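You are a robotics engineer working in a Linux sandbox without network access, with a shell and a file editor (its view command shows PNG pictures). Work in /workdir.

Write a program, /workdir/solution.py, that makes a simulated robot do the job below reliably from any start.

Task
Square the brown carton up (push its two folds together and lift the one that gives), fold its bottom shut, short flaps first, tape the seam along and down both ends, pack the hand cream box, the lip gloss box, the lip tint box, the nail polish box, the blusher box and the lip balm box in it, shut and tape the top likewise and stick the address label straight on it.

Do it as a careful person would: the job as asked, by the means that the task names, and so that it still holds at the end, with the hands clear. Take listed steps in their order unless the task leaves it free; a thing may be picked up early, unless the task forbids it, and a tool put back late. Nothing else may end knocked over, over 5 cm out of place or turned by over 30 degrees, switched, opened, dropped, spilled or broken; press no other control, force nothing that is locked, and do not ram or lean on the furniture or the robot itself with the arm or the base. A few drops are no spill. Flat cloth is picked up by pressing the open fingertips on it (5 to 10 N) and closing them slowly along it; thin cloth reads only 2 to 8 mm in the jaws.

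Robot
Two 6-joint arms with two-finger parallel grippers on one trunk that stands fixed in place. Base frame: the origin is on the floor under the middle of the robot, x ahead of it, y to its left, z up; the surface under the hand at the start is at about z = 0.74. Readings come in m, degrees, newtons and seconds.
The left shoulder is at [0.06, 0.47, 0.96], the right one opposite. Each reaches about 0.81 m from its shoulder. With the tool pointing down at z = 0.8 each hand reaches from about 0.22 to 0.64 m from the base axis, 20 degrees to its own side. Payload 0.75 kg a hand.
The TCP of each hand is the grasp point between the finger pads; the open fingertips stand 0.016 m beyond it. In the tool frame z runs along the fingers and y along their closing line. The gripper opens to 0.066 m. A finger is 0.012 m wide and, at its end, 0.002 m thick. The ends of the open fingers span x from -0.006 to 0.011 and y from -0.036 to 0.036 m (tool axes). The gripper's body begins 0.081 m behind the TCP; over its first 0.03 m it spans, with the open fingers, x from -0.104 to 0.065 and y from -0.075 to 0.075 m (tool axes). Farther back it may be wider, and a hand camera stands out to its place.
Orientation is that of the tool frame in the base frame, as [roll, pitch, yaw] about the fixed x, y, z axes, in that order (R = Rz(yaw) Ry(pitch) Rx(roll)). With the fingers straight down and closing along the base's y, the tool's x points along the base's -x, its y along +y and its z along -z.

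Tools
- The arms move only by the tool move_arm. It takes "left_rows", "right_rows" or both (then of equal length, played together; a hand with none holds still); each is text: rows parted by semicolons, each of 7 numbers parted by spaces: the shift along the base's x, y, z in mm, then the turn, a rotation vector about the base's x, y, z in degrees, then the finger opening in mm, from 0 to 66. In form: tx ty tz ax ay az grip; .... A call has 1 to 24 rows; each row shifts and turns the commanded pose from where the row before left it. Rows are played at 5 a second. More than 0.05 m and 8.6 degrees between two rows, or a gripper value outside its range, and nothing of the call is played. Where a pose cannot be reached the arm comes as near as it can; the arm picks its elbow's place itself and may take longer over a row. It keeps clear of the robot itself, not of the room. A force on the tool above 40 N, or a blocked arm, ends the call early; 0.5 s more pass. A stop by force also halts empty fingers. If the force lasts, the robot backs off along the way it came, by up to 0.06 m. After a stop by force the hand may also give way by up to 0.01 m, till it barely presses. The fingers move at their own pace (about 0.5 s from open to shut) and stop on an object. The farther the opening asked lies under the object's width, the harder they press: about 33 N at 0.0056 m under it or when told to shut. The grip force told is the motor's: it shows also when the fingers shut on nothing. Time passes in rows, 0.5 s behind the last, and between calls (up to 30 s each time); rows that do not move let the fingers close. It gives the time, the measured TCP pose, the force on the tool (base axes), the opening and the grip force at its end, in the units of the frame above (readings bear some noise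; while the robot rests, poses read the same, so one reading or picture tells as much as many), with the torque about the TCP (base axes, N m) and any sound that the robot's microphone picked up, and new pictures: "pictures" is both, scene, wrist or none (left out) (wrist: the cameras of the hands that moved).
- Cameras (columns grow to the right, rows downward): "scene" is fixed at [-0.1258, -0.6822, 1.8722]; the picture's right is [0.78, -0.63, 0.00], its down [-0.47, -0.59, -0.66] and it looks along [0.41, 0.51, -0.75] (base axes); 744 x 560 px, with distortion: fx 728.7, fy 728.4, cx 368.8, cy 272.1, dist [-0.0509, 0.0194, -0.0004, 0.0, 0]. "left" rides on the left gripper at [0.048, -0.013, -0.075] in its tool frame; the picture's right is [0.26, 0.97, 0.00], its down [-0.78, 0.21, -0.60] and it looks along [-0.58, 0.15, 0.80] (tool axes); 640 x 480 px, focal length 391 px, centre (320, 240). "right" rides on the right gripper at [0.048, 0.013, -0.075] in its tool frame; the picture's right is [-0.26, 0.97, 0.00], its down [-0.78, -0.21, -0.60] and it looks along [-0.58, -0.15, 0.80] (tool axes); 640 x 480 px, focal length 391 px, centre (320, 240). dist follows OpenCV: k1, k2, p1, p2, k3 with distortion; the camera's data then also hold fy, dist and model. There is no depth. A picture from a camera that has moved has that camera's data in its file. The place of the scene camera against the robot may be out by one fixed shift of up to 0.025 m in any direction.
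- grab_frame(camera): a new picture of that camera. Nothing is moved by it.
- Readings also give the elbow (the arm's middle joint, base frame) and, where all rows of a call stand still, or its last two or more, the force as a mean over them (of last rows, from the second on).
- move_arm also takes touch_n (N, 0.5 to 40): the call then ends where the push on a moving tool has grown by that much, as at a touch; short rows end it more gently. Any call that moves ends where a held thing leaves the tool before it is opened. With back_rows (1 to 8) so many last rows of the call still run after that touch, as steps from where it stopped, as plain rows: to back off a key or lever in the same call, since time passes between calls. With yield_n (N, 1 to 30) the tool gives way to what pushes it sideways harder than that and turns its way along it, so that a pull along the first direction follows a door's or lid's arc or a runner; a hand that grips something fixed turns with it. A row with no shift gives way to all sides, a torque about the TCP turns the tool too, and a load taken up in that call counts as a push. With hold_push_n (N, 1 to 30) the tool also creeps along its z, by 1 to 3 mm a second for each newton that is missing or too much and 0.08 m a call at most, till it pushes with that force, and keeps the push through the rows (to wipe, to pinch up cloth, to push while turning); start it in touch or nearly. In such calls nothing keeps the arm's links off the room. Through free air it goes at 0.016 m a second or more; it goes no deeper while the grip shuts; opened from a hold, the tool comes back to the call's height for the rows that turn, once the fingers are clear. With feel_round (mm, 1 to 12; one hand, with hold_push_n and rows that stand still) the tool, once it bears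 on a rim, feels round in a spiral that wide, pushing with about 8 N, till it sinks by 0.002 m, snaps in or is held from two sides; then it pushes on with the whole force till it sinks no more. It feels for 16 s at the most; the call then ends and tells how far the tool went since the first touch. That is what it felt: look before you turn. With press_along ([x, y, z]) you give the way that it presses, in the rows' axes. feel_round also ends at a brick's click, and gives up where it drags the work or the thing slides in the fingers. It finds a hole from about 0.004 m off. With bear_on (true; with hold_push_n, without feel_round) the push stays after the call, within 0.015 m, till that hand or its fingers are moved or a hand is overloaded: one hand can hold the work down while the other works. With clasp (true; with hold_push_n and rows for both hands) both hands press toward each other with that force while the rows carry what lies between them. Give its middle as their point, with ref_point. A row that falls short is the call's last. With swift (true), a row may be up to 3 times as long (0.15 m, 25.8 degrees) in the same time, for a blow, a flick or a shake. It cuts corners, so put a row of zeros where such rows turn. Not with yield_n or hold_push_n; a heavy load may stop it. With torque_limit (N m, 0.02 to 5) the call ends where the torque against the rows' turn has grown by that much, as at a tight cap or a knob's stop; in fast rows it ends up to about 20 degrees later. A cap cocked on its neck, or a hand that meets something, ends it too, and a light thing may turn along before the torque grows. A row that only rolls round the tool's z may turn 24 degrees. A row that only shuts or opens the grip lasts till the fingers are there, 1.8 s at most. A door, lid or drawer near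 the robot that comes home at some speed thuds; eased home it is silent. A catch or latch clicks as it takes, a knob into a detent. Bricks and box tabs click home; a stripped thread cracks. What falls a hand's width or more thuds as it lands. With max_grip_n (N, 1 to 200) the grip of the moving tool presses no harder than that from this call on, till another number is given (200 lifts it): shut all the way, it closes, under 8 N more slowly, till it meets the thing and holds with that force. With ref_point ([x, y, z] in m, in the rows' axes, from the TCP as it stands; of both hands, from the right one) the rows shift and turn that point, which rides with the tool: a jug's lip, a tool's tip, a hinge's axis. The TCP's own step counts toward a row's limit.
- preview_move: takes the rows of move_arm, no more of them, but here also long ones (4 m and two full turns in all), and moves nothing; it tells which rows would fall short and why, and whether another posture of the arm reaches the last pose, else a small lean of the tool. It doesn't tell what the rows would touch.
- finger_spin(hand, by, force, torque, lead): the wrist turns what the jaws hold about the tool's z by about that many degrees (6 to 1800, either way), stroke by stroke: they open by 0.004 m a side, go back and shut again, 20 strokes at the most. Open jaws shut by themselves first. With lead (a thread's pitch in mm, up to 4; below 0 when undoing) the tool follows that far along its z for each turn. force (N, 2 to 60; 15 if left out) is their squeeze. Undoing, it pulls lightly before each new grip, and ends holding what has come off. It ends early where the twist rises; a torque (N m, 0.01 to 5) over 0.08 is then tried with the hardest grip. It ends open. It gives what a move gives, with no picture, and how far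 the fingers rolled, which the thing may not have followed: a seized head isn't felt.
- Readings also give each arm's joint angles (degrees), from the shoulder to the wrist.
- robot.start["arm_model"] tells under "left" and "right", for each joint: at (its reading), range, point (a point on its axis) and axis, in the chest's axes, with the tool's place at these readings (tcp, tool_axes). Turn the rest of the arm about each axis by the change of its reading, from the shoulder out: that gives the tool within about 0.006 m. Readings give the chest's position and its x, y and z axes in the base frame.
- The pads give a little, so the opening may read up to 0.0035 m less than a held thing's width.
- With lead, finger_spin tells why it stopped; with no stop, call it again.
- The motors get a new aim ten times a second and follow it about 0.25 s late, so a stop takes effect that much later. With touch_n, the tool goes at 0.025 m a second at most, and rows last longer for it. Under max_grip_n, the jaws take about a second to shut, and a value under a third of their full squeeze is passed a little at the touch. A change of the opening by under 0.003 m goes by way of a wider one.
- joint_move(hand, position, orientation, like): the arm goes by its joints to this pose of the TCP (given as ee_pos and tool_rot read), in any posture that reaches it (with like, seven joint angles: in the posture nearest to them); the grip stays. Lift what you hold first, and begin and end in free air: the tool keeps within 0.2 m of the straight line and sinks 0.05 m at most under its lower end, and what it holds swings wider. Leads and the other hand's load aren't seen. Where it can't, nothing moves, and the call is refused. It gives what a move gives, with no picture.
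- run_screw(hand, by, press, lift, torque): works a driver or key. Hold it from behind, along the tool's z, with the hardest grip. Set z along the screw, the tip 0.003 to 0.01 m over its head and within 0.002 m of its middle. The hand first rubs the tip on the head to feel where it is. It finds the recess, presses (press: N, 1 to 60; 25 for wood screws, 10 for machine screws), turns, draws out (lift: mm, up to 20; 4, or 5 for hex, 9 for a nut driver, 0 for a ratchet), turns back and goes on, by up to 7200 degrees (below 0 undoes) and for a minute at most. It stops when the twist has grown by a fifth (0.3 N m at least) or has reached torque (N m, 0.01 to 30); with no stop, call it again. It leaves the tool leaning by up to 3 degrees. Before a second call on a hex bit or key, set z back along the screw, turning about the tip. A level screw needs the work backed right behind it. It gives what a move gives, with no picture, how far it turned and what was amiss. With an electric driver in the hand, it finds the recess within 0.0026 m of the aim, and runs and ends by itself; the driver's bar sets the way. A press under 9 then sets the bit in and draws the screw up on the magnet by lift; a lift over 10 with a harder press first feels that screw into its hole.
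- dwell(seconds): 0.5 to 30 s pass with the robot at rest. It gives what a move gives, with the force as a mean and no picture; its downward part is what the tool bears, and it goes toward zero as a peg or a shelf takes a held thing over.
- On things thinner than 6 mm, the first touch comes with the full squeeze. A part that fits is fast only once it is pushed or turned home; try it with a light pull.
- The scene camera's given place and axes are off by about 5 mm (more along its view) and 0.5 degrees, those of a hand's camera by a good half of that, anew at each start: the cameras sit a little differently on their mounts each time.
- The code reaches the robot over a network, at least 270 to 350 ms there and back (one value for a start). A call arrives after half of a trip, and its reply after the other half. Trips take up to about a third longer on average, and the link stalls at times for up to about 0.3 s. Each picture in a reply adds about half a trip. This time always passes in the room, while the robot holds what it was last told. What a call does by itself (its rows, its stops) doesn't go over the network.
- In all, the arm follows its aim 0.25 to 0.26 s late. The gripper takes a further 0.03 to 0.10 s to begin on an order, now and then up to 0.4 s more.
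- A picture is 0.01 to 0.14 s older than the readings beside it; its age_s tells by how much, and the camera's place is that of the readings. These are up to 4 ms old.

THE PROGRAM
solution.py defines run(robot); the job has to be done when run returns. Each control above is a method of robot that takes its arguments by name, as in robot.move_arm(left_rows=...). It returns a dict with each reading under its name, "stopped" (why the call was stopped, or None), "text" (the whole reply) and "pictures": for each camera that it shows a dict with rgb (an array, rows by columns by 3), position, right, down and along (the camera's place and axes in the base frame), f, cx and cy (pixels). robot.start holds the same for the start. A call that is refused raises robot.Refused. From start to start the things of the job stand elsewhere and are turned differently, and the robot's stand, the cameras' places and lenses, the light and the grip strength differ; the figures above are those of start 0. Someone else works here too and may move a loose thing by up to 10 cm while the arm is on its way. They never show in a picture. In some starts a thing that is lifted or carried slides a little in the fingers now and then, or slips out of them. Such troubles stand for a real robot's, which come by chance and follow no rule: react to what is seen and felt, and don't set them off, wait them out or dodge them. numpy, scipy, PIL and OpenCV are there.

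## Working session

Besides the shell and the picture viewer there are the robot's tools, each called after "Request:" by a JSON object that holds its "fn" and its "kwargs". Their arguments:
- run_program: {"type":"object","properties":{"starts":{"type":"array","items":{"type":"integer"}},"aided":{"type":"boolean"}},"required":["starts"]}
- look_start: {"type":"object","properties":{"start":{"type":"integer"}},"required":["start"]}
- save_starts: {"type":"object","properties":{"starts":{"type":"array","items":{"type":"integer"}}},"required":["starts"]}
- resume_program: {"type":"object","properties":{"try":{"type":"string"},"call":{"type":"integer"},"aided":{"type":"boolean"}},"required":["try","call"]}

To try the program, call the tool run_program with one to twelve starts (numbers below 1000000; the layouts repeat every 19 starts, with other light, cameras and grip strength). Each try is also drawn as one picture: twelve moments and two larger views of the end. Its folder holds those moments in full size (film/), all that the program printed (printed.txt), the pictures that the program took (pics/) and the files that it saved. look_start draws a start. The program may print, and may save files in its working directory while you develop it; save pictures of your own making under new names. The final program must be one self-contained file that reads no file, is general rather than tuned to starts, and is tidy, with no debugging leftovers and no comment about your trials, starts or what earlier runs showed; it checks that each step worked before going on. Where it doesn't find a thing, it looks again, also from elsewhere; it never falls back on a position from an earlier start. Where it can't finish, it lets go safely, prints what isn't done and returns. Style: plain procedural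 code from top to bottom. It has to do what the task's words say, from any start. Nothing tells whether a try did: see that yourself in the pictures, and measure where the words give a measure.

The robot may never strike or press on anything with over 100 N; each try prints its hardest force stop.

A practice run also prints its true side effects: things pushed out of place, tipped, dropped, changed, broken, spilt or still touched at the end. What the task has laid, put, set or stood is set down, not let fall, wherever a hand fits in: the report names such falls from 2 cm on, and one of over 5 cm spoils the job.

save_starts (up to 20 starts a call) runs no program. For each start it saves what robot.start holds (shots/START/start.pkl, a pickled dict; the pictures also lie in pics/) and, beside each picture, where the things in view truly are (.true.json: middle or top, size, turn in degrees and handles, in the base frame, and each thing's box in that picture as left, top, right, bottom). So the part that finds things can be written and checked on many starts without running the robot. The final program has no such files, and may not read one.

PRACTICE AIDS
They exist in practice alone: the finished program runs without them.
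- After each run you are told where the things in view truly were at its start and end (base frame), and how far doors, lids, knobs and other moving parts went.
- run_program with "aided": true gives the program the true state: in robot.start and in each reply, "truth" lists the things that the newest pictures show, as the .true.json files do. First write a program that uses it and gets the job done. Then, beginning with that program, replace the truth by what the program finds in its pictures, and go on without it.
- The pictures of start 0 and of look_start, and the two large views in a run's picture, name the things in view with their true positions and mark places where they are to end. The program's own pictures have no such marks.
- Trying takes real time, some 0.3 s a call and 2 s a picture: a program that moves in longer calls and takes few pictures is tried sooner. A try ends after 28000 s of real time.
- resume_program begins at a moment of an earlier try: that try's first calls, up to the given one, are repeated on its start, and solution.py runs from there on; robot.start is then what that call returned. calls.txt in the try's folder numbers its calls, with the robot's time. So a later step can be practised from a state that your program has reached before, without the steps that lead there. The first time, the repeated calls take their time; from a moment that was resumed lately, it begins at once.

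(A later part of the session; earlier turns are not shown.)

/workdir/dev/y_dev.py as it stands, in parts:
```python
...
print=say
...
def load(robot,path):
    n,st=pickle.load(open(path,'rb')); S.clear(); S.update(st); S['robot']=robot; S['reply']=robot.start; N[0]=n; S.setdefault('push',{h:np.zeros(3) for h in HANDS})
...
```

```bash
cd /workdir/dev; cat i_tape.py j_pack.py k_label.py l_things.py
```

```text
# ---------------------------------------------------------------- the tape gun

# In the gun's axes: x from the handle to the roller, z from the side plate to the roll.
ROLLER, ROLL, HANDLE = vec(0.1415, -0.0505, 0), vec(0.037, 0.0085, 0), vec(-0.040, -0.017, 0)
ROLLER_RADIUS, GUN_WEIGHT = 0.012, 4.5
GUN_BALLS = np.array([[*ROLLER[:2], 0.012, 0.02], [*ROLLER[:2], -0.012, 0.02], [*ROLL, 0.06], [0.105, -0.03, 0, 0.03],
                      [-0.14, -0.017, 0, 0.022], [-0.1, -0.017, 0, 0.022]])


def gun_blocks(at, axes):
    """Boxes round the handle, the roll and the head of the gun as it lies."""
    parts = (((-0.088, -0.017, 0), (0.065, 0.016, 0.016)), (ROLL, (0.054, 0.054, 0.03)), ((0.115, -0.03, 0), (0.04, 0.035, 0.03)))
    return joined([block(at + axes @ centre, bearing(axes[:, 0]), half) for centre, half in parts])


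def gun_hold(pitch):
    """The tool's pose in the gun's axes, when the gun has swung down between the fingertips by an angle."""
    R = tool(vec(np.sin(pitch), 0, -np.cos(pitch)), x=EX)
    return tip_pose(HANDLE - 0.012 * EZ, R, (0.003, 0, TIP - 0.003))


def hold_gun(hold):
    S["hold"] = hold
    S["held"]["right"] = np.column_stack([(GUN_BALLS[:, :3] - hold[0]) @ hold[1], GUN_BALLS[:, 3]])


def gun_way(at, axes):
    """The right hand's way from the gun's handle up to where the gun hangs beside the carton."""
    hold, up = gun_hold(rad(8)), vec(0.38, -0.26, 1.06)
    grasp = at + axes @ hold[0], axes @ hold[1]
    return ([grasp, shifted(grasp, 0.06 * EZ + 0.01 * axes[:, 0]), shifted(grasp, 0.15 * EZ + 0.04 * axes[:, 0]),
             (up, grasp[1])] + [(up, tool(-EZ, x=heading(rad(a)))) for a in (-60, -140)])


def take_gun():
    """Lift the gun by its handle; its head swings down until the handle rests on the gripper."""
    way = gun_way(*S["gun"])
    enter({"right": [shifted(way[0], 0.09 * EZ)]}, {"right": 0.05})
    move({"right": way[:1]}, 0.06, rest=1)
    set_grip("right", 0)
    del S["things"]["gun"]
    S["push"]["right"] = GUN_WEIGHT * EZ
    move({"right": way[1:3]}, 0.06)
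    hold_gun(gun_hold(rad(50)))
    move({"right": way[3:]}, 0.12)


def put_gun_back():
    """Set the gun's head down first, and lower the handle until it lies on its side."""
    way = gun_way(*S["gun"])
    move({"right": way[:1:-1]}, 0.12, rest=1)
    trim("right")
    move({"right": way[1:2]}, 0.05); truth_hold(); sh('right')
    relax()
    move({"right": way[:1]}, 0.04, rest=1); truth_hold(); sh('right')
    set_grip("right", 0.05)
    S["held"]["right"], S["things"]["gun"] = np.zeros((0, 4)), gun_blocks(*S["gun"])
    move({"right": [shifted(way[0], 0.09 * EZ)]}, 0.08)


def gun_pose(roller, seam, lean, hold=None):
    """The tool's pose for a place of the roller, with the handle leaning along the way it is drawn."""
    hold = hold or S["hold"]
    x, y = -EZ * np.cos(lean) - seam * np.sin(lean), EZ * np.sin(lean) - seam * np.cos(lean)
    axes = np.column_stack([x, y, np.cross(x, y)])
    return roller + axes @ (hold[0] - ROLLER), axes @ hold[1]


def lid(box):
    """The middle of the shut flaps' upper face, the direction of the seam, and the one across it to the far side."""
    seam = long_axis(box)
    return box["at"] + EZ * (DEEP + BOARD) / 2, seam, np.cross(seam, EZ)


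def straddle(box, along, lean):
    """The left hand's way down on both long flaps, one finger on each."""
    top, seam, _ = lid(box)
    R = tool(-EZ * np.cos(lean) - seam * np.sin(lean), x=seam)
    return [tip_pose(top + seam * along + EZ * up, R, (0.008, 0, TIP)) for up in (0.075, 0.03, 0.0)]


def beside_seam(box):
    """The left hand's way down on the far flap alone, leaning away from the gun's way."""
    top, seam, far = lid(box)
    R = tool(-EZ * np.cos(rad(50)) - unit(far + 0.1 * seam) * np.sin(rad(50)), x=0.3 * seam - far)
    point = top + 0.06 * far + 0.02 * seam
    return [tip_pose(point + by, R, (-0.002, 0, TIP)) for by in (0.035 * EZ + 0.05 * seam + 0.02 * far, 0.02 * EZ, 0)]


def roll(along, up, lean, forward=0.0, down=0.0, speed=0.03, **options):
    """Take the roller to a place by the seam, pushing as told. Returns how far it is off, along and up."""
    top, seam, _ = lid(S["box"])
    S["push"]["right"] = forward * seam + (GUN_WEIGHT - down) * EZ
    if not move({"right": [gun_pose(top + seam * along + EZ * up, seam, rad(lean))]}, speed, **options):
        raise Unfinished("the tape gun was held up")
    (p, R), (p0, R0) = where("right"), aim("right")
    arm = (ROLLER - S["hold"][0]) @ S["hold"][1]
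    miss = p + R @ arm - p0 - R0 @ arm
    say('roll %.3f %.3f %d'%(along,up,lean),'#%d'%N[0],'miss',(1000*vec(miss@seam,miss@np.cross(seam,EZ),miss[2])).round(1),'w',width('right')); truth_hold()
    return miss @ seam, miss[2]


END = OUTER[0] + ROLLER_RADIUS
# The roller's way: along the seam, height above the lid, lean of the gun.
TAPE_WAY = ((-END - 0.035, -0.02, 0), (-END - 0.02, -0.05, -3), (-END, 0.024, 0), (-0.03, 0.012, 10), (0.04, 0.012, 25), (0.09, 0.012, 50),
            (0.112, 0.012, 56), (END, -0.04, 50), (END + 0.005, -0.072, 48), (END, -0.072, 26), (0.15, -0.06, 26), (0.15, 0.04, 25))


def placed(box, place, seam):
    return dict(box, at=vec(*place[:2], box["at"][2]), R=rot_z(wrap(seam - bearing(long_axis(box)))) @ box["R"])


def taping_room(box):
    """How much room the carton has on the table, and the hands have for taping it."""
    top, seam, far = lid(box)
    ground = np.vstack([rim(top, bearing(seam), OUTER[[0, 2]]), rim(top, bearing(seam), (END + 0.018, 0.03))])
    room = min(room_for(ground), (top + OUTER[0] * seam)[0] - 0.27)
    if room < -0.01:
        return room - 1
    way = [gun_pose(top + seam * along + EZ * up, seam, rad(lean), gun_hold(rad(50))) for along, up, lean in TAPE_WAY]
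    return min(room, merit({"right": way}, leave_out=("carton", "gun"), step=0.2),
               *(merit({"left": path}, leave_out=("carton",)) for path in (straddle(box, 0.075, rad(35)), beside_seam(box))))


def taping_place():
    """The place and the heading of the seam at which the gun can be drawn over the carton best."""
    box = dict(S["box"], shear=np.pi / 2)
    places = [(vec(x, y, TABLE), rad(seam)) for x in np.arange(0.34, 0.425, 0.015)
              for y in np.arange(-0.09, 0.08, 0.012) for seam in (135, 142, 150, 158, 166)]
    best = max(places, key=lambda p: min(taping_room(placed(box, *p)), 0.015) - 0.005 * abs(p[1] - rad(148)) - 0.02 * norm(p[0][:2] - (0.38, 0)))
    say('taping place', best[0], deg(best[1]), taping_room(placed(box, *best)))
    return best


def press_to_wall(along, up, lean, side):
    """Press the roller on an end wall; the gun twists in the fingers, and the aim follows it."""
    for force in (3, 8, 8):
        along = side * max(side * (along + roll(along, up, lean, -side * force, rest=2)[0]), END - 0.028)
    return along


def tape_seam():
    """Hold the long flaps shut, and draw the tape up one end wall, along the seam and down the other."""
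    box = S["box"]
    top, seam, far = lid(box)
    park("left")
    take_gun()
    way = straddle(box, 0.075, rad(35))
    move({"right": [gun_pose(top - seam * 0.16 - far * 0.12 + 0.02 * EZ, seam, 0.1), gun_pose(top - seam * 0.15 - 0.02 * EZ, seam, 0)]}, 0.12, rest=1)
    trim("right")
    enter({"left": way}, {"left": 0.066}, pictures="wrist"); pics('scene'); truth_hold(True); truth_box(); ckpt('ready%d'%(box['R'][2,1]>0))
    for pose, force in zip(way[1:], (5, 14)):
        S["push"]["left"] = -force * EZ
        move({"left": [pose]}, 0.06); st()
    box["flaps"][list(upper_flaps(box)[1])] = np.pi / 2; pics('left')
    S["heard"] = ""
    sag = -roll(-END - 0.02, -0.05, -3, rest=1)[1]
    along = press_to_wall(-END, -0.05 + sag, -3, -1)
    for up in (-0.025, -0.003):
        roll(along, up + sag, -3, 8)
    along = -END + roll(-END, sag, -3, 2, rest=1)[0]
    roll(along, 0.024 + sag, 0)
    roll(along + END - 0.08, 0.024 + sag, 0); pics('left')
    up = ROLLER_RADIUS + roll(along + END - 0.08, ROLLER_RADIUS, 0, 0, 10, rest=1)[1]
    roll(-0.03, up, 10, 0, 10); truth_box()
    S["push"]["left"], way = np.zeros(3), beside_seam(box)
    move({"left": [shifted(aim("left"), 0.03 * EZ + 0.02 * seam)]}, 0.08, pictures="wrist")
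    move({"left": way[:2]}, 0.08, grip={"left": 0})
    S["push"]["left"] = -16 * EZ
    move({"left": way[2:]}, 0.04, rest=2); st()
    for along, _, lean in TAPE_WAY[4:7]:
        roll(along, up, lean, 0, 10)
    roll(END, -0.002, 56, 0, 2)
    along = press_to_wall(END, -0.002, 56, 1)
    roll(along, -0.02, 54, -8)
    sag = -roll(along, -0.034, 50, -8)[1]; truth_box()
    roll(END + 0.005, -0.036, 50)
    for _, up, lean in (TAPE_WAY[8], (0, -0.072, 40), (0, -0.072, 33), TAPE_WAY[9]):
        if "snap" not in S["heard"]:
            roll(END + 0.004, up + min(sag, 0.008), lean)
    say('heard',S['heard']); truth_box()
    roll(0.15, -0.06, lean, speed=0.06)
    roll(0.15, 0.04, 25, speed=0.08)
    S["push"]["left"] = np.zeros(3)
    move({"left": [shifted(aim("left"), 0.06 * EZ - 0.04 * aim("left")[1][:, 2])]})
    park("left")
    move({"right": [gun_pose(top + seam * 0.12 - far * 0.03 + EZ * 0.05, seam, rad(15)), gun_pose(top - seam * 0.05 - far * 0.12 + EZ * 0.05, seam, 0.1)]}, 0.12)
    put_gun_back()


# ---------------------------------------------------------------- packing

# Size (width, length, height), place along the carton, height of what it lies on, lean of the hand there.
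# The tall boxes lie near the middle, where the short flaps can be pushed down past them.
GOODS = {"hand cream box": (vec(0.038, 0.110, 0.034), -0.024, 0.0, 0),
         "lip gloss box": (vec(0.026, 0.110, 0.026), -0.072, 0.0, 22),
         "lip tint box": (vec(0.028, 0.100, 0.028), 0.072, 0.0, 22),
         "nail polish box": (vec(0.034, 0.078, 0.034), 0.025, 0.0, 0),
         "blusher box": (vec(0.054, 0.060, 0.024), 0.0, 0.032, 0),
         "lip balm box": (vec(0.026, 0.078, 0.026), 0.0, 0.056, 0)}
FLOOR = TABLE + 0.0065


def packing_path(name, at, yaw, tilt, flip):
    """The left hand's way down to a box on the tray, up again, and down to its place in the carton."""
    size, along, under, lean = GOODS[name]
    box, length = S["box"], flip * heading(yaw) * np.sign(np.cos(yaw) + 0.6 * np.sin(-yaw))
    seam = long_axis(box)
    across = flip * np.cross(seam, EZ)
    down = -EZ * np.cos(tilt) + flip * length * np.sin(tilt)
    grasp = tip_pose(at + EZ * (size[2] / 2 - 0.014), tool(down, x=-length))
    edge = box["at"] * (1, 1, 0) + seam * (along - np.sign(along) * size[0] / 2) + EZ * (FLOOR + under + 0.005)
    slant = turn(np.cross(EZ, -seam) * np.sign(along) * rad(lean))
    middle = edge + slant @ (seam * np.sign(along) * size[0] / 2 + EZ * size[2] / 2)
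    R = slant @ rot_z(wrap(bearing(across) - bearing(length)))
    put = middle + R @ (grasp[0] - at), R @ grasp[1]
    over = shifted(put, 0.06 * slant[:, 2])
    return ([shifted(grasp, -0.07 * down), grasp, shifted(grasp, 0.07 * EZ)],
            [shifted(over, (0.95 - over[0][2]) * EZ), over, put])


def pack(name):
    size = GOODS[name][0]
    at, yaw = S["goods"][name]
    opening = min(0.066, size[0] + 0.022)
    options = [packing_path(name, at, yaw, rad(tilt), flip) for tilt in (0, 7, 14, 21) for flip in (1, -1)]
    merits = [min(merit({"left": path}) for path in pair) for pair in options]; say(name,np.round(merits,3))
    pick, put = next((pair for pair, m in zip(options, merits) if m > 0.006), options[int(np.argmax(merits))])
    enter({"left": pick}, {"left": opening})
    move({"left": pick[1:2]}, 0.06, rest=1)
    set_grip("left", 0)
    del S["things"][name]
    move({"left": pick[2:]}, 0.08)
    S["held"]["left"] = np.array([[x, 0, 0.018, 0.024] for x in (-0.035, 0, 0.035)])
    enter({"left": put})
    move({"left": put[1:2]}, 0.08)
    move({"left": put[2:]}, 0.04, rest=1); st(); gd(name)
    set_grip("left", min(0.066, size[0] + 0.008))
    S["held"]["left"] = np.zeros((0, 4))
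    move({"left": put[1::-1]}, 0.08); gd(name)


# ---------------------------------------------------------------- the label

LABEL = vec(0.114, 0.076)
LABEL_PINCH, LABEL_ASIDE = 0.038, 0.015


def label_pinch(point, along, pitch, skew):
    """The right hand's pose with the label's near end between its fingertips; the label runs along and down."""
    ahead, up = along * np.cos(rad(pitch)) - EZ * np.sin(rad(pitch)), along * np.sin(rad(pitch)) + EZ * np.cos(rad(pitch))
    return tip_pose(point, tool(ahead * np.cos(skew) + np.cross(EZ, along) * np.sin(skew), y=up))


def label_ways(skew):
    """The right hand's way to the label and off the feeder, and the one down to the carton and off it."""
    middle, along = S["label"][0], heading(S["label"][1])
    grasp = label_pinch(middle - LABEL_PINCH * along, along, 40, skew)
    top, seam, far = lid(S["box"])
    take = [shifted(grasp, up * EZ - back * along) for back, up in ((0.03, 0.03), (0.03, 0), (0, 0), (0.02, 0.02), (0.03, 0.12))]
    lay = [label_pinch(top - LABEL_ASIDE * far - back * seam + up * EZ, seam, 25, skew)
           for back, up in ((0.019, 0.13), (0.019, 0.06), (0.029, 0.035), (0.036, 0.012), (0.076, 0.02), (0.126, 0.052))]
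    return take, lay


def take_label(skew):
    """Pinch the end of the label that juts out of the feeder and peel it off."""
    take, _ = label_ways(skew)
    enter({"right": take}, {"right": 0.03})
    move({"right": take[1:2]}, 0.05, rest=1)
    trim("right")
    move({"right": take[2:3]}, 0.04, rest=1); lt()
    set_grip("right", 0)
    move({"right": take[3:]}, 0.04); lt()
    along = heading(S["label"][1])
    hang = along * np.cos(0.9) - EZ * np.sin(0.9)
    S["held"]["right"] = np.array([[*((hang * d + np.cross(EZ, along) * w) @ take[2][1] + TIP * EZ), 0.022]
                                   for d in (0.02, 0.075) for w in (-0.02, 0.02)])


def stick_label():
    """Lay the label along the seam, far end first, and press it down from that end on."""
    box = S["box"]
    top, seam, far = lid(box)
    skew = max(rad([-40, -47, -54, -60, -32, -24]), key=lambda a: min(0.015, *(merit({"right": way}, leave_out=("carton",)) for way in label_ways(a))))
    say('skew',deg(skew),[merit({"right": way}, leave_out=("carton",)) for way in label_ways(skew)])
    park("left")
    take_label(skew)
    _, lay = label_ways(skew)
    press = [shifted(pose, -LABEL_ASIDE * far) for pose in straddle(box, 0.04, rad(35))]
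    enter({"right": lay})
    enter({"left": [shifted(press[0], 0.05 * seam)]}, {"left": 0.05}, pictures="wrist"); lt(); pics('right')
    move({"right": lay[1:4]}, 0.03, rest=1); lt(); pics('left')
    move({"left": press[:2]}, 0.06)
    S["push"]["left"] = -8 * EZ
    move({"left": press[2:]}, 0.04, rest=2); lt()
    set_grip("right", 0.012)
    S["held"]["right"] = np.zeros((0, 4))
    move({"right": lay[4:]}, 0.03, rest=1); lt()
    for along in (-0.028, -0.056, -0.085):
        relax()
        move({"left": [shifted(press[2], 0.015 * EZ + (along + 0.01) * seam)]}, 0.06)
        S["push"]["left"] = -8 * EZ
        move({"left": [shifted(press[2], along * seam)]}, 0.04, rest=2); lt()
    relax()
    move({"left": press[:1]}, 0.06, pictures="wrist"); lt()


# ---------------------------------------------------------------- finding the goods, the gun and the label

# Hue (degrees), how far it may be off, and the least strength of each colour.
COLOURS = {"hand cream box": (-148, 28, 0.15), "lip gloss box": (25, 13, 0.2), "lip tint box": (2, 11, 0.45),
           "nail polish box": (62, 16, 0.25), "blusher box": (-42, 11, 0.3), "lip balm box": (150, 28, 0.15),
           "gun": (-3, 14, 0.45)}
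GOODS_TRAY, TOOL_TRAY, FEEDER = vec(0.115, 0.15, 0.0065), vec(0.14, 0.18, 0.0065), vec(0.059, 0.06, 0.0375)
TRAY_FLOOR = TABLE + 0.005


def colour_mask(shot, name):
    """The pixels of a thing's colour, after balancing on what is white in the picture."""
    if "hue" not in shot:
        logs = np.log(cv2.GaussianBlur(shot["rgb"].astype(np.float32), (0, 0), 1.3) + 8)
        hue = logs[..., 0] - logs[..., 1] + 1j * (logs[..., 2] - logs[..., 1])
        white = hue[(abs(hue) < 0.13) & (shot["light"] > 4.7) & (shot["rgb"].max(2) < 250)]
        shot["hue"] = hue - (white.mean() if len(white) > 2000 else 0)
    angle, spread, least = COLOURS[name]
    turned = shot["hue"] * np.exp(-1j * rad(angle))
    return ((abs(np.angle(turned)) < rad(spread)) & (turned.real > least) & (shot["light"] > 3.2)).astype(np.uint8)


def blobs(shots, mask_of, z, area):
    """The middles of patches in the pictures, taken to lie at a height; those nearest to an area first."""
    found = []
    for shot in shots:
        mask = cv2.morphologyEx(cv2.morphologyEx(mask_of(shot), cv2.MORPH_OPEN, np.ones((3, 3))), cv2.MORPH_CLOSE, np.ones((9, 9)))
        for contour in cv2.findContours(mask, cv2.RETR_EXTERNAL, cv2.CHAIN_APPROX_SIMPLE)[0]:
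            hull = on_level(shot["camera"], cv2.convexHull(contour)[:, 0], z)[:, :2].astype(np.float32)
            m = cv2.moments(hull)
            if 0.2 * area < m["m00"] < 3.5 * area:
                found.append((abs(np.log(m["m00"] / area)), vec(m["m10"], m["m01"]) / m["m00"]))
    middles = []
    for _, middle in sorted(found, key=lambda item: item[0]):
        if middle[0] < 0.75 and all(norm(middle - other) > 0.015 for other in middles):
            middles.append(middle)
    return middles[:3]


def share_in(shots, mask_of, points):
    """The share of the points that lie in a mask, in the picture where it is greatest."""
    return max(sample(mask_of(s).astype(np.float32), project(s["camera"], points), 0.0).mean() for s in shots)


def find_block(shots, half, z, places, reach, yaws=None, mask_of=None):
    """The best fit (score, x y yaw) of an upright box near some places, if wanted of a colour."""
    def model(x):
        return box_shape(block(vec(x[0], x[1], z), x[2], half), min(0.012, half[0] / 4))

    starts = [vec(*place[:2], yaw) for place in places for yaw in (rad(np.arange(0, 180, 6)) if yaws is None else yaws)]
    best = (0.0, None)
    for x in scan(shots, model, starts, grid(reach, 0.004), 4, 8):
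        score, x = refine(shots, model, x, (0.001, 0.001, 0.01))
        if mask_of:
            top = np.column_stack([rim(x, x[2], 0.7 * half[:2]), np.full(24, z + half[2])])
            score *= min(1, 0.3 + share_in(shots, mask_of, top))
        best = max(best, (score, x), key=lambda item: item[0])
    return best


def find_good(shots, name, floor=TRAY_FLOOR):
    size = GOODS[name][0]
    masks = {id(s): colour_mask(s, name) for s in shots}
    places = blobs(shots, lambda s: masks[id(s)], floor + 0.8 * size[2], 1.3 * size[0] * size[1])
    return find_block(shots, size / 2, floor + size[2] / 2, places, 0.2 * size[1], mask_of=lambda s: masks[id(s)])


def ring(centre, radius, count=36):
    a = np.arange(count) * 2 * np.pi / count
    return centre + radius * np.column_stack([np.cos(a), np.sin(a), 0 * a]), np.column_stack([-np.sin(a), np.cos(a), 0 * a])


def line(a, b, count=12):
    return np.linspace(a, b, count), np.tile(unit(np.subtract(b, a)), (count, 1))
```

```bash
cd /workdir/dev; cat y_dev.py; echo ------; cat x30.py; echo -----; cat x37.py; echo -----; cat x38.py; echo ----; cat mock.py; echo ----; cat vt.py
```

```text
# ================= dev harness
import pickle, json, os, time, glob, traceback
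np.set_printoptions(precision=4, suppress=True, linewidth=220)
LOG=[]; N=[0]
_call=call
def call(name, **a):
    r=_call(name, **a); N[0]+=1
    for t in r.get('truth') or []: S.setdefault('seen',{})[t['name']]=t
    LOG.append(dict(n=N[0],name=name,args=a,r={k:v for k,v in r.items() if k!='pictures'},pics={c:{k:v for k,v in p.items() if k!='rgb'} for c,p in (r.get('pictures') or {}).items()},
        q=dict(S['q']),command=dict(S['command']),drag=dict(S['drag']),offset=dict(S['offset']),mount=dict(S['mount']),S=pickle.dumps({k:v for k,v in S.items() if k not in('robot','reply')})))
    for c,p in (r.get('pictures') or {}).items(): cv2.imwrite('p%03d_%s.png'%(N[0],c),np.ascontiguousarray(p['rgb'][...,::-1]))
    odd=[l for l in r['text'].split('\n') if not l.startswith(('left_','right_','time_s','chest','taken','stops so far','left joints','right joints','pictures')) and l.strip()]
    if odd: say('[%d]'%N[0],' | '.join(odd)[:260])
    return r
OUT=[]
def say(*a):
    with open('out.txt','a') as f: f.write(' '.join(str(v) for v in a)+'\n')
print=say
def ckpt(name):
    st={k:v for k,v in S.items() if k not in('robot','reply')}
    pickle.dump((N[0],st),open('ck_%s.pkl'%name,'wb')); say('CKPT',name,'call',N[0],'t',S['reply']['time_s'])
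def load(robot,path):
    n,st=pickle.load(open(path,'rb')); S.clear(); S.update(st); S['robot']=robot; S['reply']=robot.start; N[0]=n; S.setdefault('push',{h:np.zeros(3) for h in HANDS})
def T(name):
    for t in S['reply'].get('truth') or []:
        if t['name']==name: return t
SEEN={}
def tr(tag=''):
    o=[]
    for t in S['reply'].get('truth') or []:
        n=t['name']
        if n=='brown carton': o.insert(0,'carton %s yaw %s tilt %s'%(t['centre'],t['yaw'],t['tilt']))
        elif 'now' in t: o.append(''.join(w[0] if w not in('back','bottom') else w[:2] for w in n.split()[2:])+'=%.0f'%t['now'])
    say('   T',tag,'#%d'%N[0],' '.join(o[:1]+sorted(o[1:])))
def sh(h,tag=''):
    p,R=where(h); a=aim(h)
    say(tag,'#%d'%N[0],h[0],'t',S['reply']['time_s'],'p',p.round(3),'err',((p-a[0])*1000).round(1),deg(turn_of(R@a[1].T)).round(1),'F',S['reply'][h+'_ft_force'],S['reply'][h+'_torque'],'w',width(h))
def wall():
    for n in('right','left'):
        w=T('brown carton %s wall'%n)
        if w: return w['now']
    w=T('brown carton back wall'); return 180-w['now'] if w else None
def pics(*cs):
    for c in cs: call('grab_frame',camera=c)
def watchdog():
    import threading
    def watch():
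        n,t=N[0],time.process_time()
        while True:
            time.sleep(2)
            if N[0]!=n: n,t=N[0],time.process_time()
            if time.process_time()-t>150 or N[0]>2500: say('WATCHDOG'); pickle.dump(LOG,open('log.pkl','wb')); os._exit(3)
    threading.Thread(target=watch,daemon=True).start()
def run(robot):
    watchdog()
    try:
        if robot.start['time_s']==0: begin(robot)
        else:
            d=glob.glob('/workdir/runs/%s*'%RESUME[0])[0]
            if isinstance(RESUME[1],str): load(robot,d+'/ck_%s.pkl'%RESUME[1])
            else:
                e=[e for e in pickle.load(open(d+'/log.pkl','rb')) if e['n']==RESUME[1]][0]
                S.clear(); S.update(pickle.loads(e['S'])); S['robot']=robot; S['reply']={**e['r'],**robot.start}; N[0]=e['n']
                if e['r']['stopped']: take_stop(HANDS)
        S.setdefault('heard',''); S.setdefault('unsure',set(HANDS)); S.setdefault('things',{}); S.setdefault('held',{h:np.zeros((0,4)) for h in HANDS})
        main()
    except Exception: say(traceback.format_exc())
    finally:
        try: ckpt('end')
        finally: pickle.dump(LOG,open('log.pkl','wb'))
def tg(*names):
    for n in names:
        t=T(n); say('   ',n,t and {k:v for k,v in t.items() if k not in('name','box','size')})
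def extra():
    known=('hand cream','lip ','nail','blusher','address','brown carton','label feeder','white','red tape gun')
    for t in S['reply'].get('truth') or []:
        if not t['name'].startswith(known): say('   X',{k:v for k,v in t.items() if k!='box'})
def gs(tag=''):
    t=T('red tape gun'); h='right'; p,R=where(h); a=aim(h); c=T('brown carton')
    say(tag,'#%d'%N[0],'err',((p-a[0])*1000).round(1),deg(turn_of(R@a[1].T)).round(1),'F',S['reply'][h+'_ft_force'],'w',width(h),'gun',t and (t['centre'],t['yaw'],t['tilt']),'cart',c and (c['centre'],c['yaw'],c['tilt'])); extra()
NAMES=['front','right','back','left']
def truth_box(tag=''):
    off=S.get('off',vec(0.005,0.003,0))
    """carton state from the truth of the newest pictures"""
    old=S.get('tbox') or dict(shear=np.pi/2,flaps=np.zeros(8))
    fl=old['flaps'].copy(); w=wall(); shear=rad(w) if w else old['shear']
    items=[(0,T('brown carton'))]+[(k,T('brown carton %s wall'%NAMES[k])) for k in (1,2,3)]
    for e,end in enumerate(('bottom','top')):
        for k in range(4):
            t=T('brown carton %s %s flap'%(NAMES[k],end)); items.append((4+4*e+k,t))
            if t: fl[4*e+k]=rad(t['now'])
    b=dict(at=np.zeros(3),R=np.eye(3),shear=shear,flaps=fl); C,A,H=box_boards(b)
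    P=[];Q=[]
    for k,t in items:
        if t:
            P.append(C[k]); Q.append(t['centre'])
            if k>=4: P.append(C[k]-A[k,1]*FLAP/2); Q.append(t['pivot'])
    if len(P)<3: say('   #%d'%N[0],tag,'no box'); return old
    P=np.array(P);Q=np.array(Q); R=Rotation.align_vectors(Q-Q.mean(0),P-P.mean(0))[0].as_matrix()
    b['R']=R; b['at']=Q.mean(0)-R@P.mean(0)+off; S['tbox']=b
    say('   #%d'%N[0],tag,'box',ints(b['at']*1000),'X%.0f/%.0f'%(deg(bearing(R[:,0])),deg(np.arcsin(R[2,0]))),'Yz%.0f'%deg(np.arcsin(np.clip(R[2,1],-1,1))),'sh%.0f'%deg(shear),ints(deg(fl)))
    return b
def level(b):
    """snap the pose to rest on the table"""
    R=b['R']; k=np.abs(R[2]).argmax(); v=R[:,k]*np.sign(R[2,k]); a=np.cross(v,EZ)
    return dict(b,R=turn(a)@R)

def truth_things():
    for t in json.load(open('/workdir/dev/things11.json')):
        S['things'][t['name']]=block(vec(*t['centre'])+(0.005,0.003,0),rad(t['yaw']),np.array(t['size'])/2)
def why(paths,leave_out=('carton',),opening=None):
    boxes=surroundings(leave_out)
    for h,path in paths.items():
        for pose in path:
            q=solve(h,*pose)
            say('  why',h,pose[0].round(3),'z',pose[1][:,2].round(2),None if q is None else (deg(q).round().astype(int),'gap %.3f'%gap_to_boxes(balls_of(h,q,fingers=False),boxes)))
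_best_of=best_of
def best_of(candidates,enough=0.02,**o):
    candidates=list(candidates)
    try: return _best_of(candidates,enough,**o)
    except Unfinished:
        for c in candidates[:int(os.environ.get('WHY',2))]: say('cand'); why(c,o.get('leave_out',()))
        raise
_way_to=way_to
def way_to(hand,goal,beside,opening,**o):
    t=time.process_time(); w=_way_to(hand,goal,beside,opening,**o)
    if w is None or time.process_time()-t>1:
        g=lambda q:'%s box %.3f arm %.3f'%(deg(q).round().astype(int),gap_to_boxes(balls_of(hand,q,opening),surroundings()),gap_between(balls_of(hand,q,opening),beside))
        say('  way',hand,'NONE' if w is None else len(w),'%.1fs'%(time.process_time()-t),g(S['q'][hand]),'->',g(goal))
    return w
def truth_hold(apply=False):
    t=T('red tape gun')
    if not t or 'handles' not in t: say('   no gun truth'); return
    p,R=where('right'); off=S.get('off',vec(0.005,0.003,0)); c=vec(*t['centre'])+off; d=vec(*t['centre'])-t['handles'][0]
    Rg=Rotation.align_vectors([d/0.095,R[:,1]*np.sign(gun_hold(0)[1][1,1])],[vec(0.0935,0.0173,0)/0.095,EY],weights=[1,0.05])[0].as_matrix()
    hold=Rg.T@(p-c),Rg.T@R; z=hold[1][:,2]
    say('   hold gamma %.0f'%deg(np.arctan2(z[0],-z[2])),'tip',((hold[0]+hold[1]@vec(0.003,0,TIP-0.003))*1000).round(),'twist %.0f'%deg(hold[1][0,1]),'roller',(c+Rg@ROLLER).round(3),'tilt',t['tilt'])
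    if apply and 'MOCK' not in globals(): hold_gun(hold)
def sync_box():
    b=level(truth_box())
    if 'MOCK' not in globals(): S['box']=b
def gg(tag=''):
    h='right'; p,R=where(h); a=aim(h); top,seam,far=lid(S['box']); t=T('brown carton inside')
    e=(p-a[0])*1000
    say(tag,'#%d'%N[0],'err s/f/z',np.round([e@seam,e@far,e[2]],1),deg(turn_of(R@a[1].T)).round(1),'F',np.round([np.dot(S['reply'][h+'_ft_force'],v) for v in(seam,far,EZ)],1),'w',width(h)); extra()

def ints(v): return '['+' '.join('%.0f'%x for x in v)+']'
def st(): truth_box(tag=' '.join(h[0]+ints((where(h)[0]-aim(h)[0])*1000) for h in HANDS))
def gd(name):
    t=T(name); b=S['tbox']
    if t:
        d=vec(*t['centre'])+S.get('off',vec(0.005,0.003,0))-b['at']; s=long_axis(b)
        say('   ',name,ints(1000*vec(d@s,d@np.cross(s,EZ),t['foot_top_z'][0])),'yaw',t['yaw'],'tilt',t['tilt'],'w',width('left'))

def start_no(): return S['start']%19
def truth_layout():
    A=json.load(open('/workdir/dev/all_things.json'))
    lab=S['seen']['address label']['centre'] if 'address label' in S.get('seen',{}) else T('address label')['centre']
    k=min(A,key=lambda k:norm(vec(*A[k]['address label']['centre'])-lab)); A=A[k]; S['start']=int(k)
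    c=S.get('seen',{}).get('brown carton')
    S['off']=vec(*(S['flat'][:2]-c['centre'][:2]),0) if c and 'MOCK' not in globals() else np.zeros(3)
    say('layout',k,'off',ints(S['off']*1000),'yaw err',c and deg(wrap(S['flat'][2]-rad(c['yaw']))))
    pos=lambda n:vec(*A[n]['centre'])+S['off']
    S['goods']={n:(pos(n),rad(A[n]['yaw']+90)) for n in GOODS}
    for n in GOODS: S['things'][n]=block(pos(n),rad(A[n]['yaw']),GOODS[n][0]/2)
    S['things']['goods tray']=block(np.mean([pos(n) for n in GOODS],0)*(1,1,0)+0.746*EZ,rad(A['hand cream box']['yaw']),(0.115,0.15,0.007))
    R=rot_z(rad(A['address label']['yaw'])); l=pos('address label')*(1,1,0); a=rad(A['address label']['yaw'])
    S['things']['tool tray']=block(l+R@vec(-0.07,0.0445,0.746),a,(0.14,0.18,0.007))
    S['things']['feeder']=block(l+R@vec(0,0.009,0.783),a,(0.06,0.075,0.038))
    S['gun']=l+R@vec(-0.14,0.036,0.774),rot_z(a+np.pi/2); S['things']['gun']=gun_blocks(*S['gun']); S['label']=pos('address label'),a+np.pi/2
def lt():
    t=T('address label'); top,seam,far=lid(S['box'])
    if t: d=vec(*t['centre'])+S['off']-top; say('   label #%d'%N[0],'s/f/h',ints(1000*vec(d@seam,d@far,d[2])),'yaw',t['yaw'],'seam %.0f'%deg(bearing(seam)),'tilt',t['tilt'],t['foot_top_z'],'w',width('right'))
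------
def views():
    both_views(S['box']['at'],0.25); sync_box()
def main():
    survey()
    for h in HANDS:
        swing({h:[ik(h,*view_pose(h,vec(0.36,0.37*SIDE[h],1.09),vec(0.5,0.34*SIDE[h],0.75)))]},rest=1,pictures='wrist')
    truth_layout(); ckpt('cal')
    if 'MOCK' in globals(): globals()['see_flat']=lambda:0
    lay_flat_out(); ckpt('laid')
    ok=raise_fold(0.0073,15); say('raised',ok,ok and S['box']['at'])
    if not ok and 'MOCK' not in globals(): return
    views(); ckpt('raised')
    if deg(S['box']['shear'])<30: return
    stand_up(bench(),rad(90)); views(); ckpt('stood')
    set_creases(); views(); ckpt('square')
    fold_short_flaps(); views(); ckpt('short')
-----
RESUME=('052_start6','short')
def views():
    both_views(S['box']['at'],0.25); sync_box()
def ends():
    top,seam,far=lid(S['box'])
    look('right',top-seam*0.25+0.12*EZ-0.1*far,top-seam*0.1-0.04*EZ); park('right')
    look('left',top+seam*0.22+0.10*EZ+0.08*far,top+seam*0.1-0.04*EZ); sync_box()
def main():
    S['edge']=vec(0.25,0,0),EX
    t=time.process_time(); place=taping_place(); say('cpu',time.process_time()-t)
    shove(*place,0.004); views(); ckpt('shoved')
    fold_long_flaps(); views(); ckpt('long')
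    tape_seam(); ends(); ckpt('taped')
-----
RESUME=('054_start6','across')
def views():
    both_views(S['box']['at'],0.25); sync_box()
def ends():
    top,seam,far=lid(S['box'])
    look('right',top-seam*0.25+0.12*EZ-0.1*far,top-seam*0.1-0.02*EZ); park('right')
    look('left',top+seam*0.22+0.10*EZ+0.08*far,top+seam*0.1-0.02*EZ); sync_box()
def main():
    place=bench(); say('bench',place)
    tumble(place); views(); ckpt('lying')
    stand_up(place,rad(90)); views(); ckpt('upright')
    spread_flaps(); views(); ckpt('spread')
    park('right')
    for n in GOODS: pack(n)
    look('left',S['box']['at']+vec(-0.03,0.05,0.25),S['box']['at']); sync_box(); ckpt('packed')
    for n in GOODS: gd(n)
    fold_short_flaps(); views(); ckpt('short2')
    shove(*taping_place()); views(); ckpt('shoved2')
    fold_long_flaps(); views(); ckpt('long2')
    S['gun']=S['gun'][0]+0*EZ,S['gun'][1]; tg('red tape gun')
    tape_seam(); ends(); ckpt('taped2')
    stick_label(); park('left','right'); views(); ckpt('label')
----
"""kinematic mock: python3 mock.py <start> [ckpt.pkl]  runs ../solution.py in /tmp/mock"""
import sys,os,pickle,json,numpy as np,runpy,shutil
from scipy.spatial.transform import Rotation as Rot
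os.makedirs('/tmp/mock',exist_ok=True); os.chdir('/tmp/mock')
if os.path.exists('out.txt'): os.remove('out.txt')
G={}; exec(compile(open('/workdir/solution.py').read(),'/workdir/solution.py','exec'),G)
import glob
RES=G.get('RESUME') if len(sys.argv)<2 else None
if RES:
    d=glob.glob('/workdir/runs/%s*'%RES[0])[0]; sys.argv.append(str(int(d.split('start')[-1])%19))
st=pickle.load(open(f'/workdir/shots/{sys.argv[1]}/start.pkl','rb'))
class Refused(Exception): pass
class Mock:
    Refused=Refused
    def __init__(s):
        s.start=st; s.cmd={h:G['read_pose'](h,st) for h in G['HANDS']}; s.q={h:G['read_joints'](h,st) for h in G['HANDS']}; s.t=0; s.w={h:0.066 for h in s.q}
        s.truth=json.load(open(f'/workdir/shots/{sys.argv[1]}/pics/000_scene.true.json'))['things']; s.trace=[]
    def rep(s,pics=()):
        r={'stopped':None,'text':'','time_s':round(s.t,1),'truth':s.truth,'pictures':{c:st['pictures'][c] for c in pics}}
        for h in s.q:
            q=s.q[h]+G['sag'](h,s.q[h])-G['FRICTION']*G['S']['drag'][h]; p,R=G['fk'](h,q)
            r[h+'_ee_pos']=list(p); r[h+'_tool_rot']=list(Rot.from_matrix(R).as_euler('xyz',degrees=True)); r[h+'_joint angles']=list(np.insert(np.degrees(q*G['JOINT_SIGN'][h]),2,0))
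            r[h+'_width']=s.w[h]; r[h+'_ft_force']=[0,0,0]; r[h+'_torque']=[0,0,0]; r[h+'_grip_force']=0
        return r
    def move_arm(s,pictures=None,**a):
        hs=[h for h in s.q if h+'_rows' in a]; rows={h:[np.array(x.split(),float) for x in a[h+'_rows'].split(';')] for h in hs}
        assert len({len(v) for v in rows.values()})==1 and len(rows[hs[0]])<=24
        for k in range(len(rows[hs[0]])):
            for h in hs:
                v=rows[h][k]; assert 0<=v[6]<=66.001
                p,R=s.cmd[h]; s.cmd[h]=(p+v[:3]/1000,Rot.from_rotvec(v[3:6],degrees=True).as_matrix()@R); s.w[h]=v[6]/1000
                q=G['ik'](h,*s.cmd[h],slack=0.15)
                if q is None: G['say']('MOCK unreachable',h,s.cmd[h][0])
                else: s.q[h]=q
            s.t+=0.2; s.trace.append((G['N'][0]+1,dict(s.q),dict(s.w)))
        s.t+=0.9
        return s.rep({None:(),'scene':('scene',),'wrist':hs,'both':hs+['scene']}[pictures])
    def joint_move(s,hand,position,orientation,like):
        s.cmd[hand]=(np.array(position),Rot.from_euler('xyz',orientation,degrees=True).as_matrix()); s.q[hand]=G['solve'](hand,*s.cmd[hand]); s.t+=2.5
        return s.rep()
    def grab_frame(s,camera): return {'text':'','stopped':None,'pictures':{camera:st['pictures'][camera]},'truth':s.truth}
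    def dwell(s,seconds): s.t+=seconds; return s.rep()
m=Mock(); G['MOCK']=True
if RES:
    if isinstance(RES[1],str): ck=pickle.load(open(d+'/ck_%s.pkl'%RES[1],'rb'))[1]
    else:
        e=[e for e in pickle.load(open(d+'/log.pkl','rb')) if e['n']==RES[1]][0]; ck=pickle.loads(e['S']); m.truth=e['r'].get('truth') or m.truth
    m.w=dict(ck['grip']); m.cmd=dict(ck['command']); m.q={h:G['solve'](h,*m.cmd[h]) for h in m.q}; m.t=1
    G['S'].update(ck); m.start=m.rep()
else:
    t=[t for t in m.truth if t['name']=='brown carton']
    if t: pl=np.array([*t[0]['centre'][:2],np.radians(t[0]['yaw'])])
    else:
        t=[t for t in m.truth if t['name']=='brown carton inside'][0]; a=np.radians(t['yaw']); c=t.get('centre') or t['top']; pl=np.array([c[0]-0.042*np.sin(a),c[1]+0.042*np.cos(a),a])
    G['calibrate']=lambda shots,place:({},pl,[])
    G['search_flat']=lambda *a:(pl,100)
G['run'](m); pickle.dump(m.trace,open('trace.pkl','wb'))
print(''.join(l for l in open('out.txt') if not l.startswith(('   T',' #'))))
----
"""offline vision tests: from vt import *"""
import pickle,json,time,sys,glob,os
for f in sorted(glob.glob("/workdir/dev/[a-m]_*.py"))+['/workdir/dev/y_dev.py']: exec(open(f).read())
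import builtins; print=builtins.print
say=lambda *a:0
FM={}
def masks(start):
    if start not in FM:
        for d in sorted(glob.glob('/workdir/runs/*_start%d'%start))[::-1]:
            if not os.path.exists(d+'/log.pkl'): continue
            L=[e for e in pickle.load(open(d+'/log.pkl','rb')) if e['n']<15]
            P={h:[f for e in L for f in ['%s/p%03d_%s.png'%(d,e['n'],h)] if h in e['pics']] for h in HANDS}
            if min(map(len,P.values()))>=3:
                FM[start]={h:finger_mask([{'light':np.log(cv2.GaussianBlur(cv2.imread(f).astype(np.float32),(0,0),0.9)+2).mean(2)} for f in P[h]]) for h in HANDS}; break
    return FM[start]
class Run:
    def __init__(s,run):
        s.d=glob.glob('/workdir/runs/%s'%run)[0]; s.L={e['n']:e for e in pickle.load(open(s.d+'/log.pkl','rb'))}; s.start=int(run.split('start')[1])
    def at(s,n):
        e=s.L[n]; S.clear(); S.update(pickle.loads(e['S'])); S['reply']=dict(e['r'],pictures={}); N[0]=n
        if not S.get('fingers'): S['fingers']=masks(s.start)
    def shot(s,n,c=None):
        e=s.L[n]; c=c or [k for k in e['pics'] if k!='scene'][0]
        r={}
        for k in sorted(s.L):
            if k<=n: r.update(s.L[k]['r'])
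        return shot_of(c,dict(r,pictures={c:dict(e['pics'][c],rgb=cv2.imread('%s/p%03d_%s.png'%(s.d,n,c))[...,::-1].copy())}))
    def pics(s): return [(n,c) for n in sorted(s.L) for c in s.L[n]['pics'] if c!='scene']
def draw(shot,shape,col=(0,255,0),im=None):
    im=shot['rgb'].copy() if im is None else im; P,_,B=shape; cam=shot['camera']
    for u in project(cam,P[in_sight(shot,cam,P,B)]): cv2.circle(im,(int(round(u[0]*4)),int(round(u[1]*4))),4,col,-1,8,2)
    return im
def edges_im(shot):
    edge_field(shot,2); return np.repeat(np.clip(255*norm(shot['edges'][0],axis=2),0,255).astype(np.uint8)[...,None],3,2)
def sheet(ims,cols=3,size=(640,480),out='/tmp/m.png'):
    ims=[cv2.resize(i,size,interpolation=cv2.INTER_AREA) for i in ims]
    while len(ims)%cols: ims.append(ims[0]*0)
    cv2.imwrite(out,np.vstack([np.hstack(ims[k:k+cols]) for k in range(0,len(ims),cols)])[...,::-1])
```

```bash
cd /workdir/dev; cat z9.py; cat z8.py; python3 -c "
import json
w=json.load(open('wide.json')); print(type(w), len(w)); print(str(w)[:900])
A=json.load(open('all_things.json')); print(A['6'].keys()); print(A['6']['red tape gun'], A['6']['address label'], A['6'].get('label feeder'))
"
```

```text
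from vt import *
W=json.load(open('wide.json')); A=json.load(open('all_things.json')); ims=[]
for name in ('045_start0','051_start12'):
    r=Run(name); o=W[name]; r.at(o['right']); a=A[str(r.start)]; s=r.shot(o['right'])
    ims.append(cv2.resize(s['rgb'][0:360,80:640],None,fx=1.4,fy=1.4,interpolation=cv2.INTER_CUBIC))
r=Run('055_start6'); r.at(395); s=r.shot(395,'right'); s2=r.shot(394,'left')
ims.append(cv2.resize(s2['rgb'][::-1,::-1][40:280,230:603],(784,504),interpolation=cv2.INTER_CUBIC))
s=r.shot(324,'left'); ims.append(cv2.resize(s['rgb'][150:480,60:573],(784,504),interpolation=cv2.INTER_CUBIC))
sheet(ims,2,(784,504))
for k in (0,12):
  for t in json.load(open('/workdir/shots/%d/pics/000_scene.true.json'%k))['things']:
    if t['name'] in('red tape gun','label feeder','address label','white tool tray'): print({k:v for k,v in t.items() if k!='box'})
from vt import *
W=json.load(open('wide.json')); A=json.load(open('all_things.json')); ims=[]
for name,o in W.items():
    if not o: continue
    r=Run(name); r.at(o['right']); a=A[str(r.start)]; sh=[r.shot(o['left'])]; t=time.time(); out=[]; im=None; F=[]
    for n in GOODS:
        sc,x=find_good(sh,n)
        if x is None: out.append('none'); continue
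        F.append(x); out.append('%.2f%s'%(sc,ints([*(1000*(x[:2]-a[n]['centre'][:2])),deg(wrap(2*(x[2]-rad(a[n]['yaw'])))/2)])))
        im=draw(sh[0],box_shape(block(vec(*x[:2],TRAY_FLOOR+GOODS[n][0][2]/2),x[2],GOODS[n][0]/2),0.004),im=im)
    sc,x=find_block(sh,GOODS_TRAY,TABLE+0.0065,[np.median(F,0)],0.06)
    c=np.mean([a[n]['centre'] for n in GOODS],0); out.append('T%.2f%s'%(sc,ints([*(1000*(x[:2]-c[:2])),deg(wrap(2*(x[2]-rad(a[n]['yaw'])))/2)])))
    ims.append(draw(sh[0],box_shape(block(vec(*x[:2],0.7465),x[2],GOODS_TRAY),0.004),im=im))
    print(name,*out,'%.0fs'%(time.time()-t))
sheet(ims[:12],4,(400,300))
<class 'dict'> 21
{'045_start0': {'left': 16, 'right': 17}, '045_start1': {'left': 16, 'right': 17}, '045_start10': {'left': 16, 'right': 17}, '045_start12': {'left': 16, 'right': 17}, '045_start13': {}, '045_start16': {'left': 16, 'right': 17}, '045_start4': {'left': 16, 'right': 17}, '045_start6': {'left': 16, 'right': 17}, '045_start8': {'left': 16, 'right': 17}, '045_start9': {'left': 16, 'right': 17}, '046_start10': {'left': 15, 'right': 16}, '046_start13': {'left': 15, 'right': 16}, '046_start16': {'left': 15, 'right': 16}, '046_start4': {'left': 15, 'right': 16}, '046_start8': {'left': 15, 'right': 16}, '051_start0': {'left': 15, 'right': 16}, '051_start1': {'left': 15, 'right': 16}, '051_start12': {'left': 15, 'right': 16}, '051_start13': {'left': 15, 'right': 16}, '051_start4': {'left': 15, 'right': 16}, '051_start6': {'left': 15, 'right': 16}}
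dict_keys(['brown carton', 'hand cream box', 'brown carton inside', 'lip gloss box', 'lip tint box', 'nail polish box', 'blusher box', 'lip balm box', 'address label', 'brown carton back bottom flap', 'brown carton back wall', 'brown carton front bottom flap', 'brown carton left bottom flap', 'brown carton left wall', 'brown carton back top flap', 'white goods tray'])Traceback (most recent call last):
  File "<string>", line 4, in <module>
    A=json.load(open('all_things.json')); print(A['6'].keys()); print(A['6']['red tape gun'], A['6']['address label'], A['6'].get('label feeder'))
                                                                      ~~~~~~^^^^^^^^^^^^^^^^
KeyError: 'red tape gun'
```

```bash
cd /workdir/dev; timeout 100 python3 z9.py
```

```text
{'name': 'address label', 'centre': [0.429, -0.448, 0.82], 'size': [0.076, 0.114, 0.0], 'yaw': -85.0, 'tilt': 0, 'foot_top_z': [0.819, 0.821]}
{'name': 'address label', 'centre': [0.46, -0.359, 0.82], 'size': [0.076, 0.114, 0.0], 'yaw': -88.0, 'tilt': 0, 'foot_top_z': [0.819, 0.821]}
{'name': 'red tape gun', 'centre': [0.492, -0.218, 0.774], 'size': [0.307, 0.125, 0.058], 'yaw': 2.0, 'tilt': 0, 'foot_top_z': [0.745, 0.803], 'handles': [[0.399, -0.238, 0.774]]}
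```

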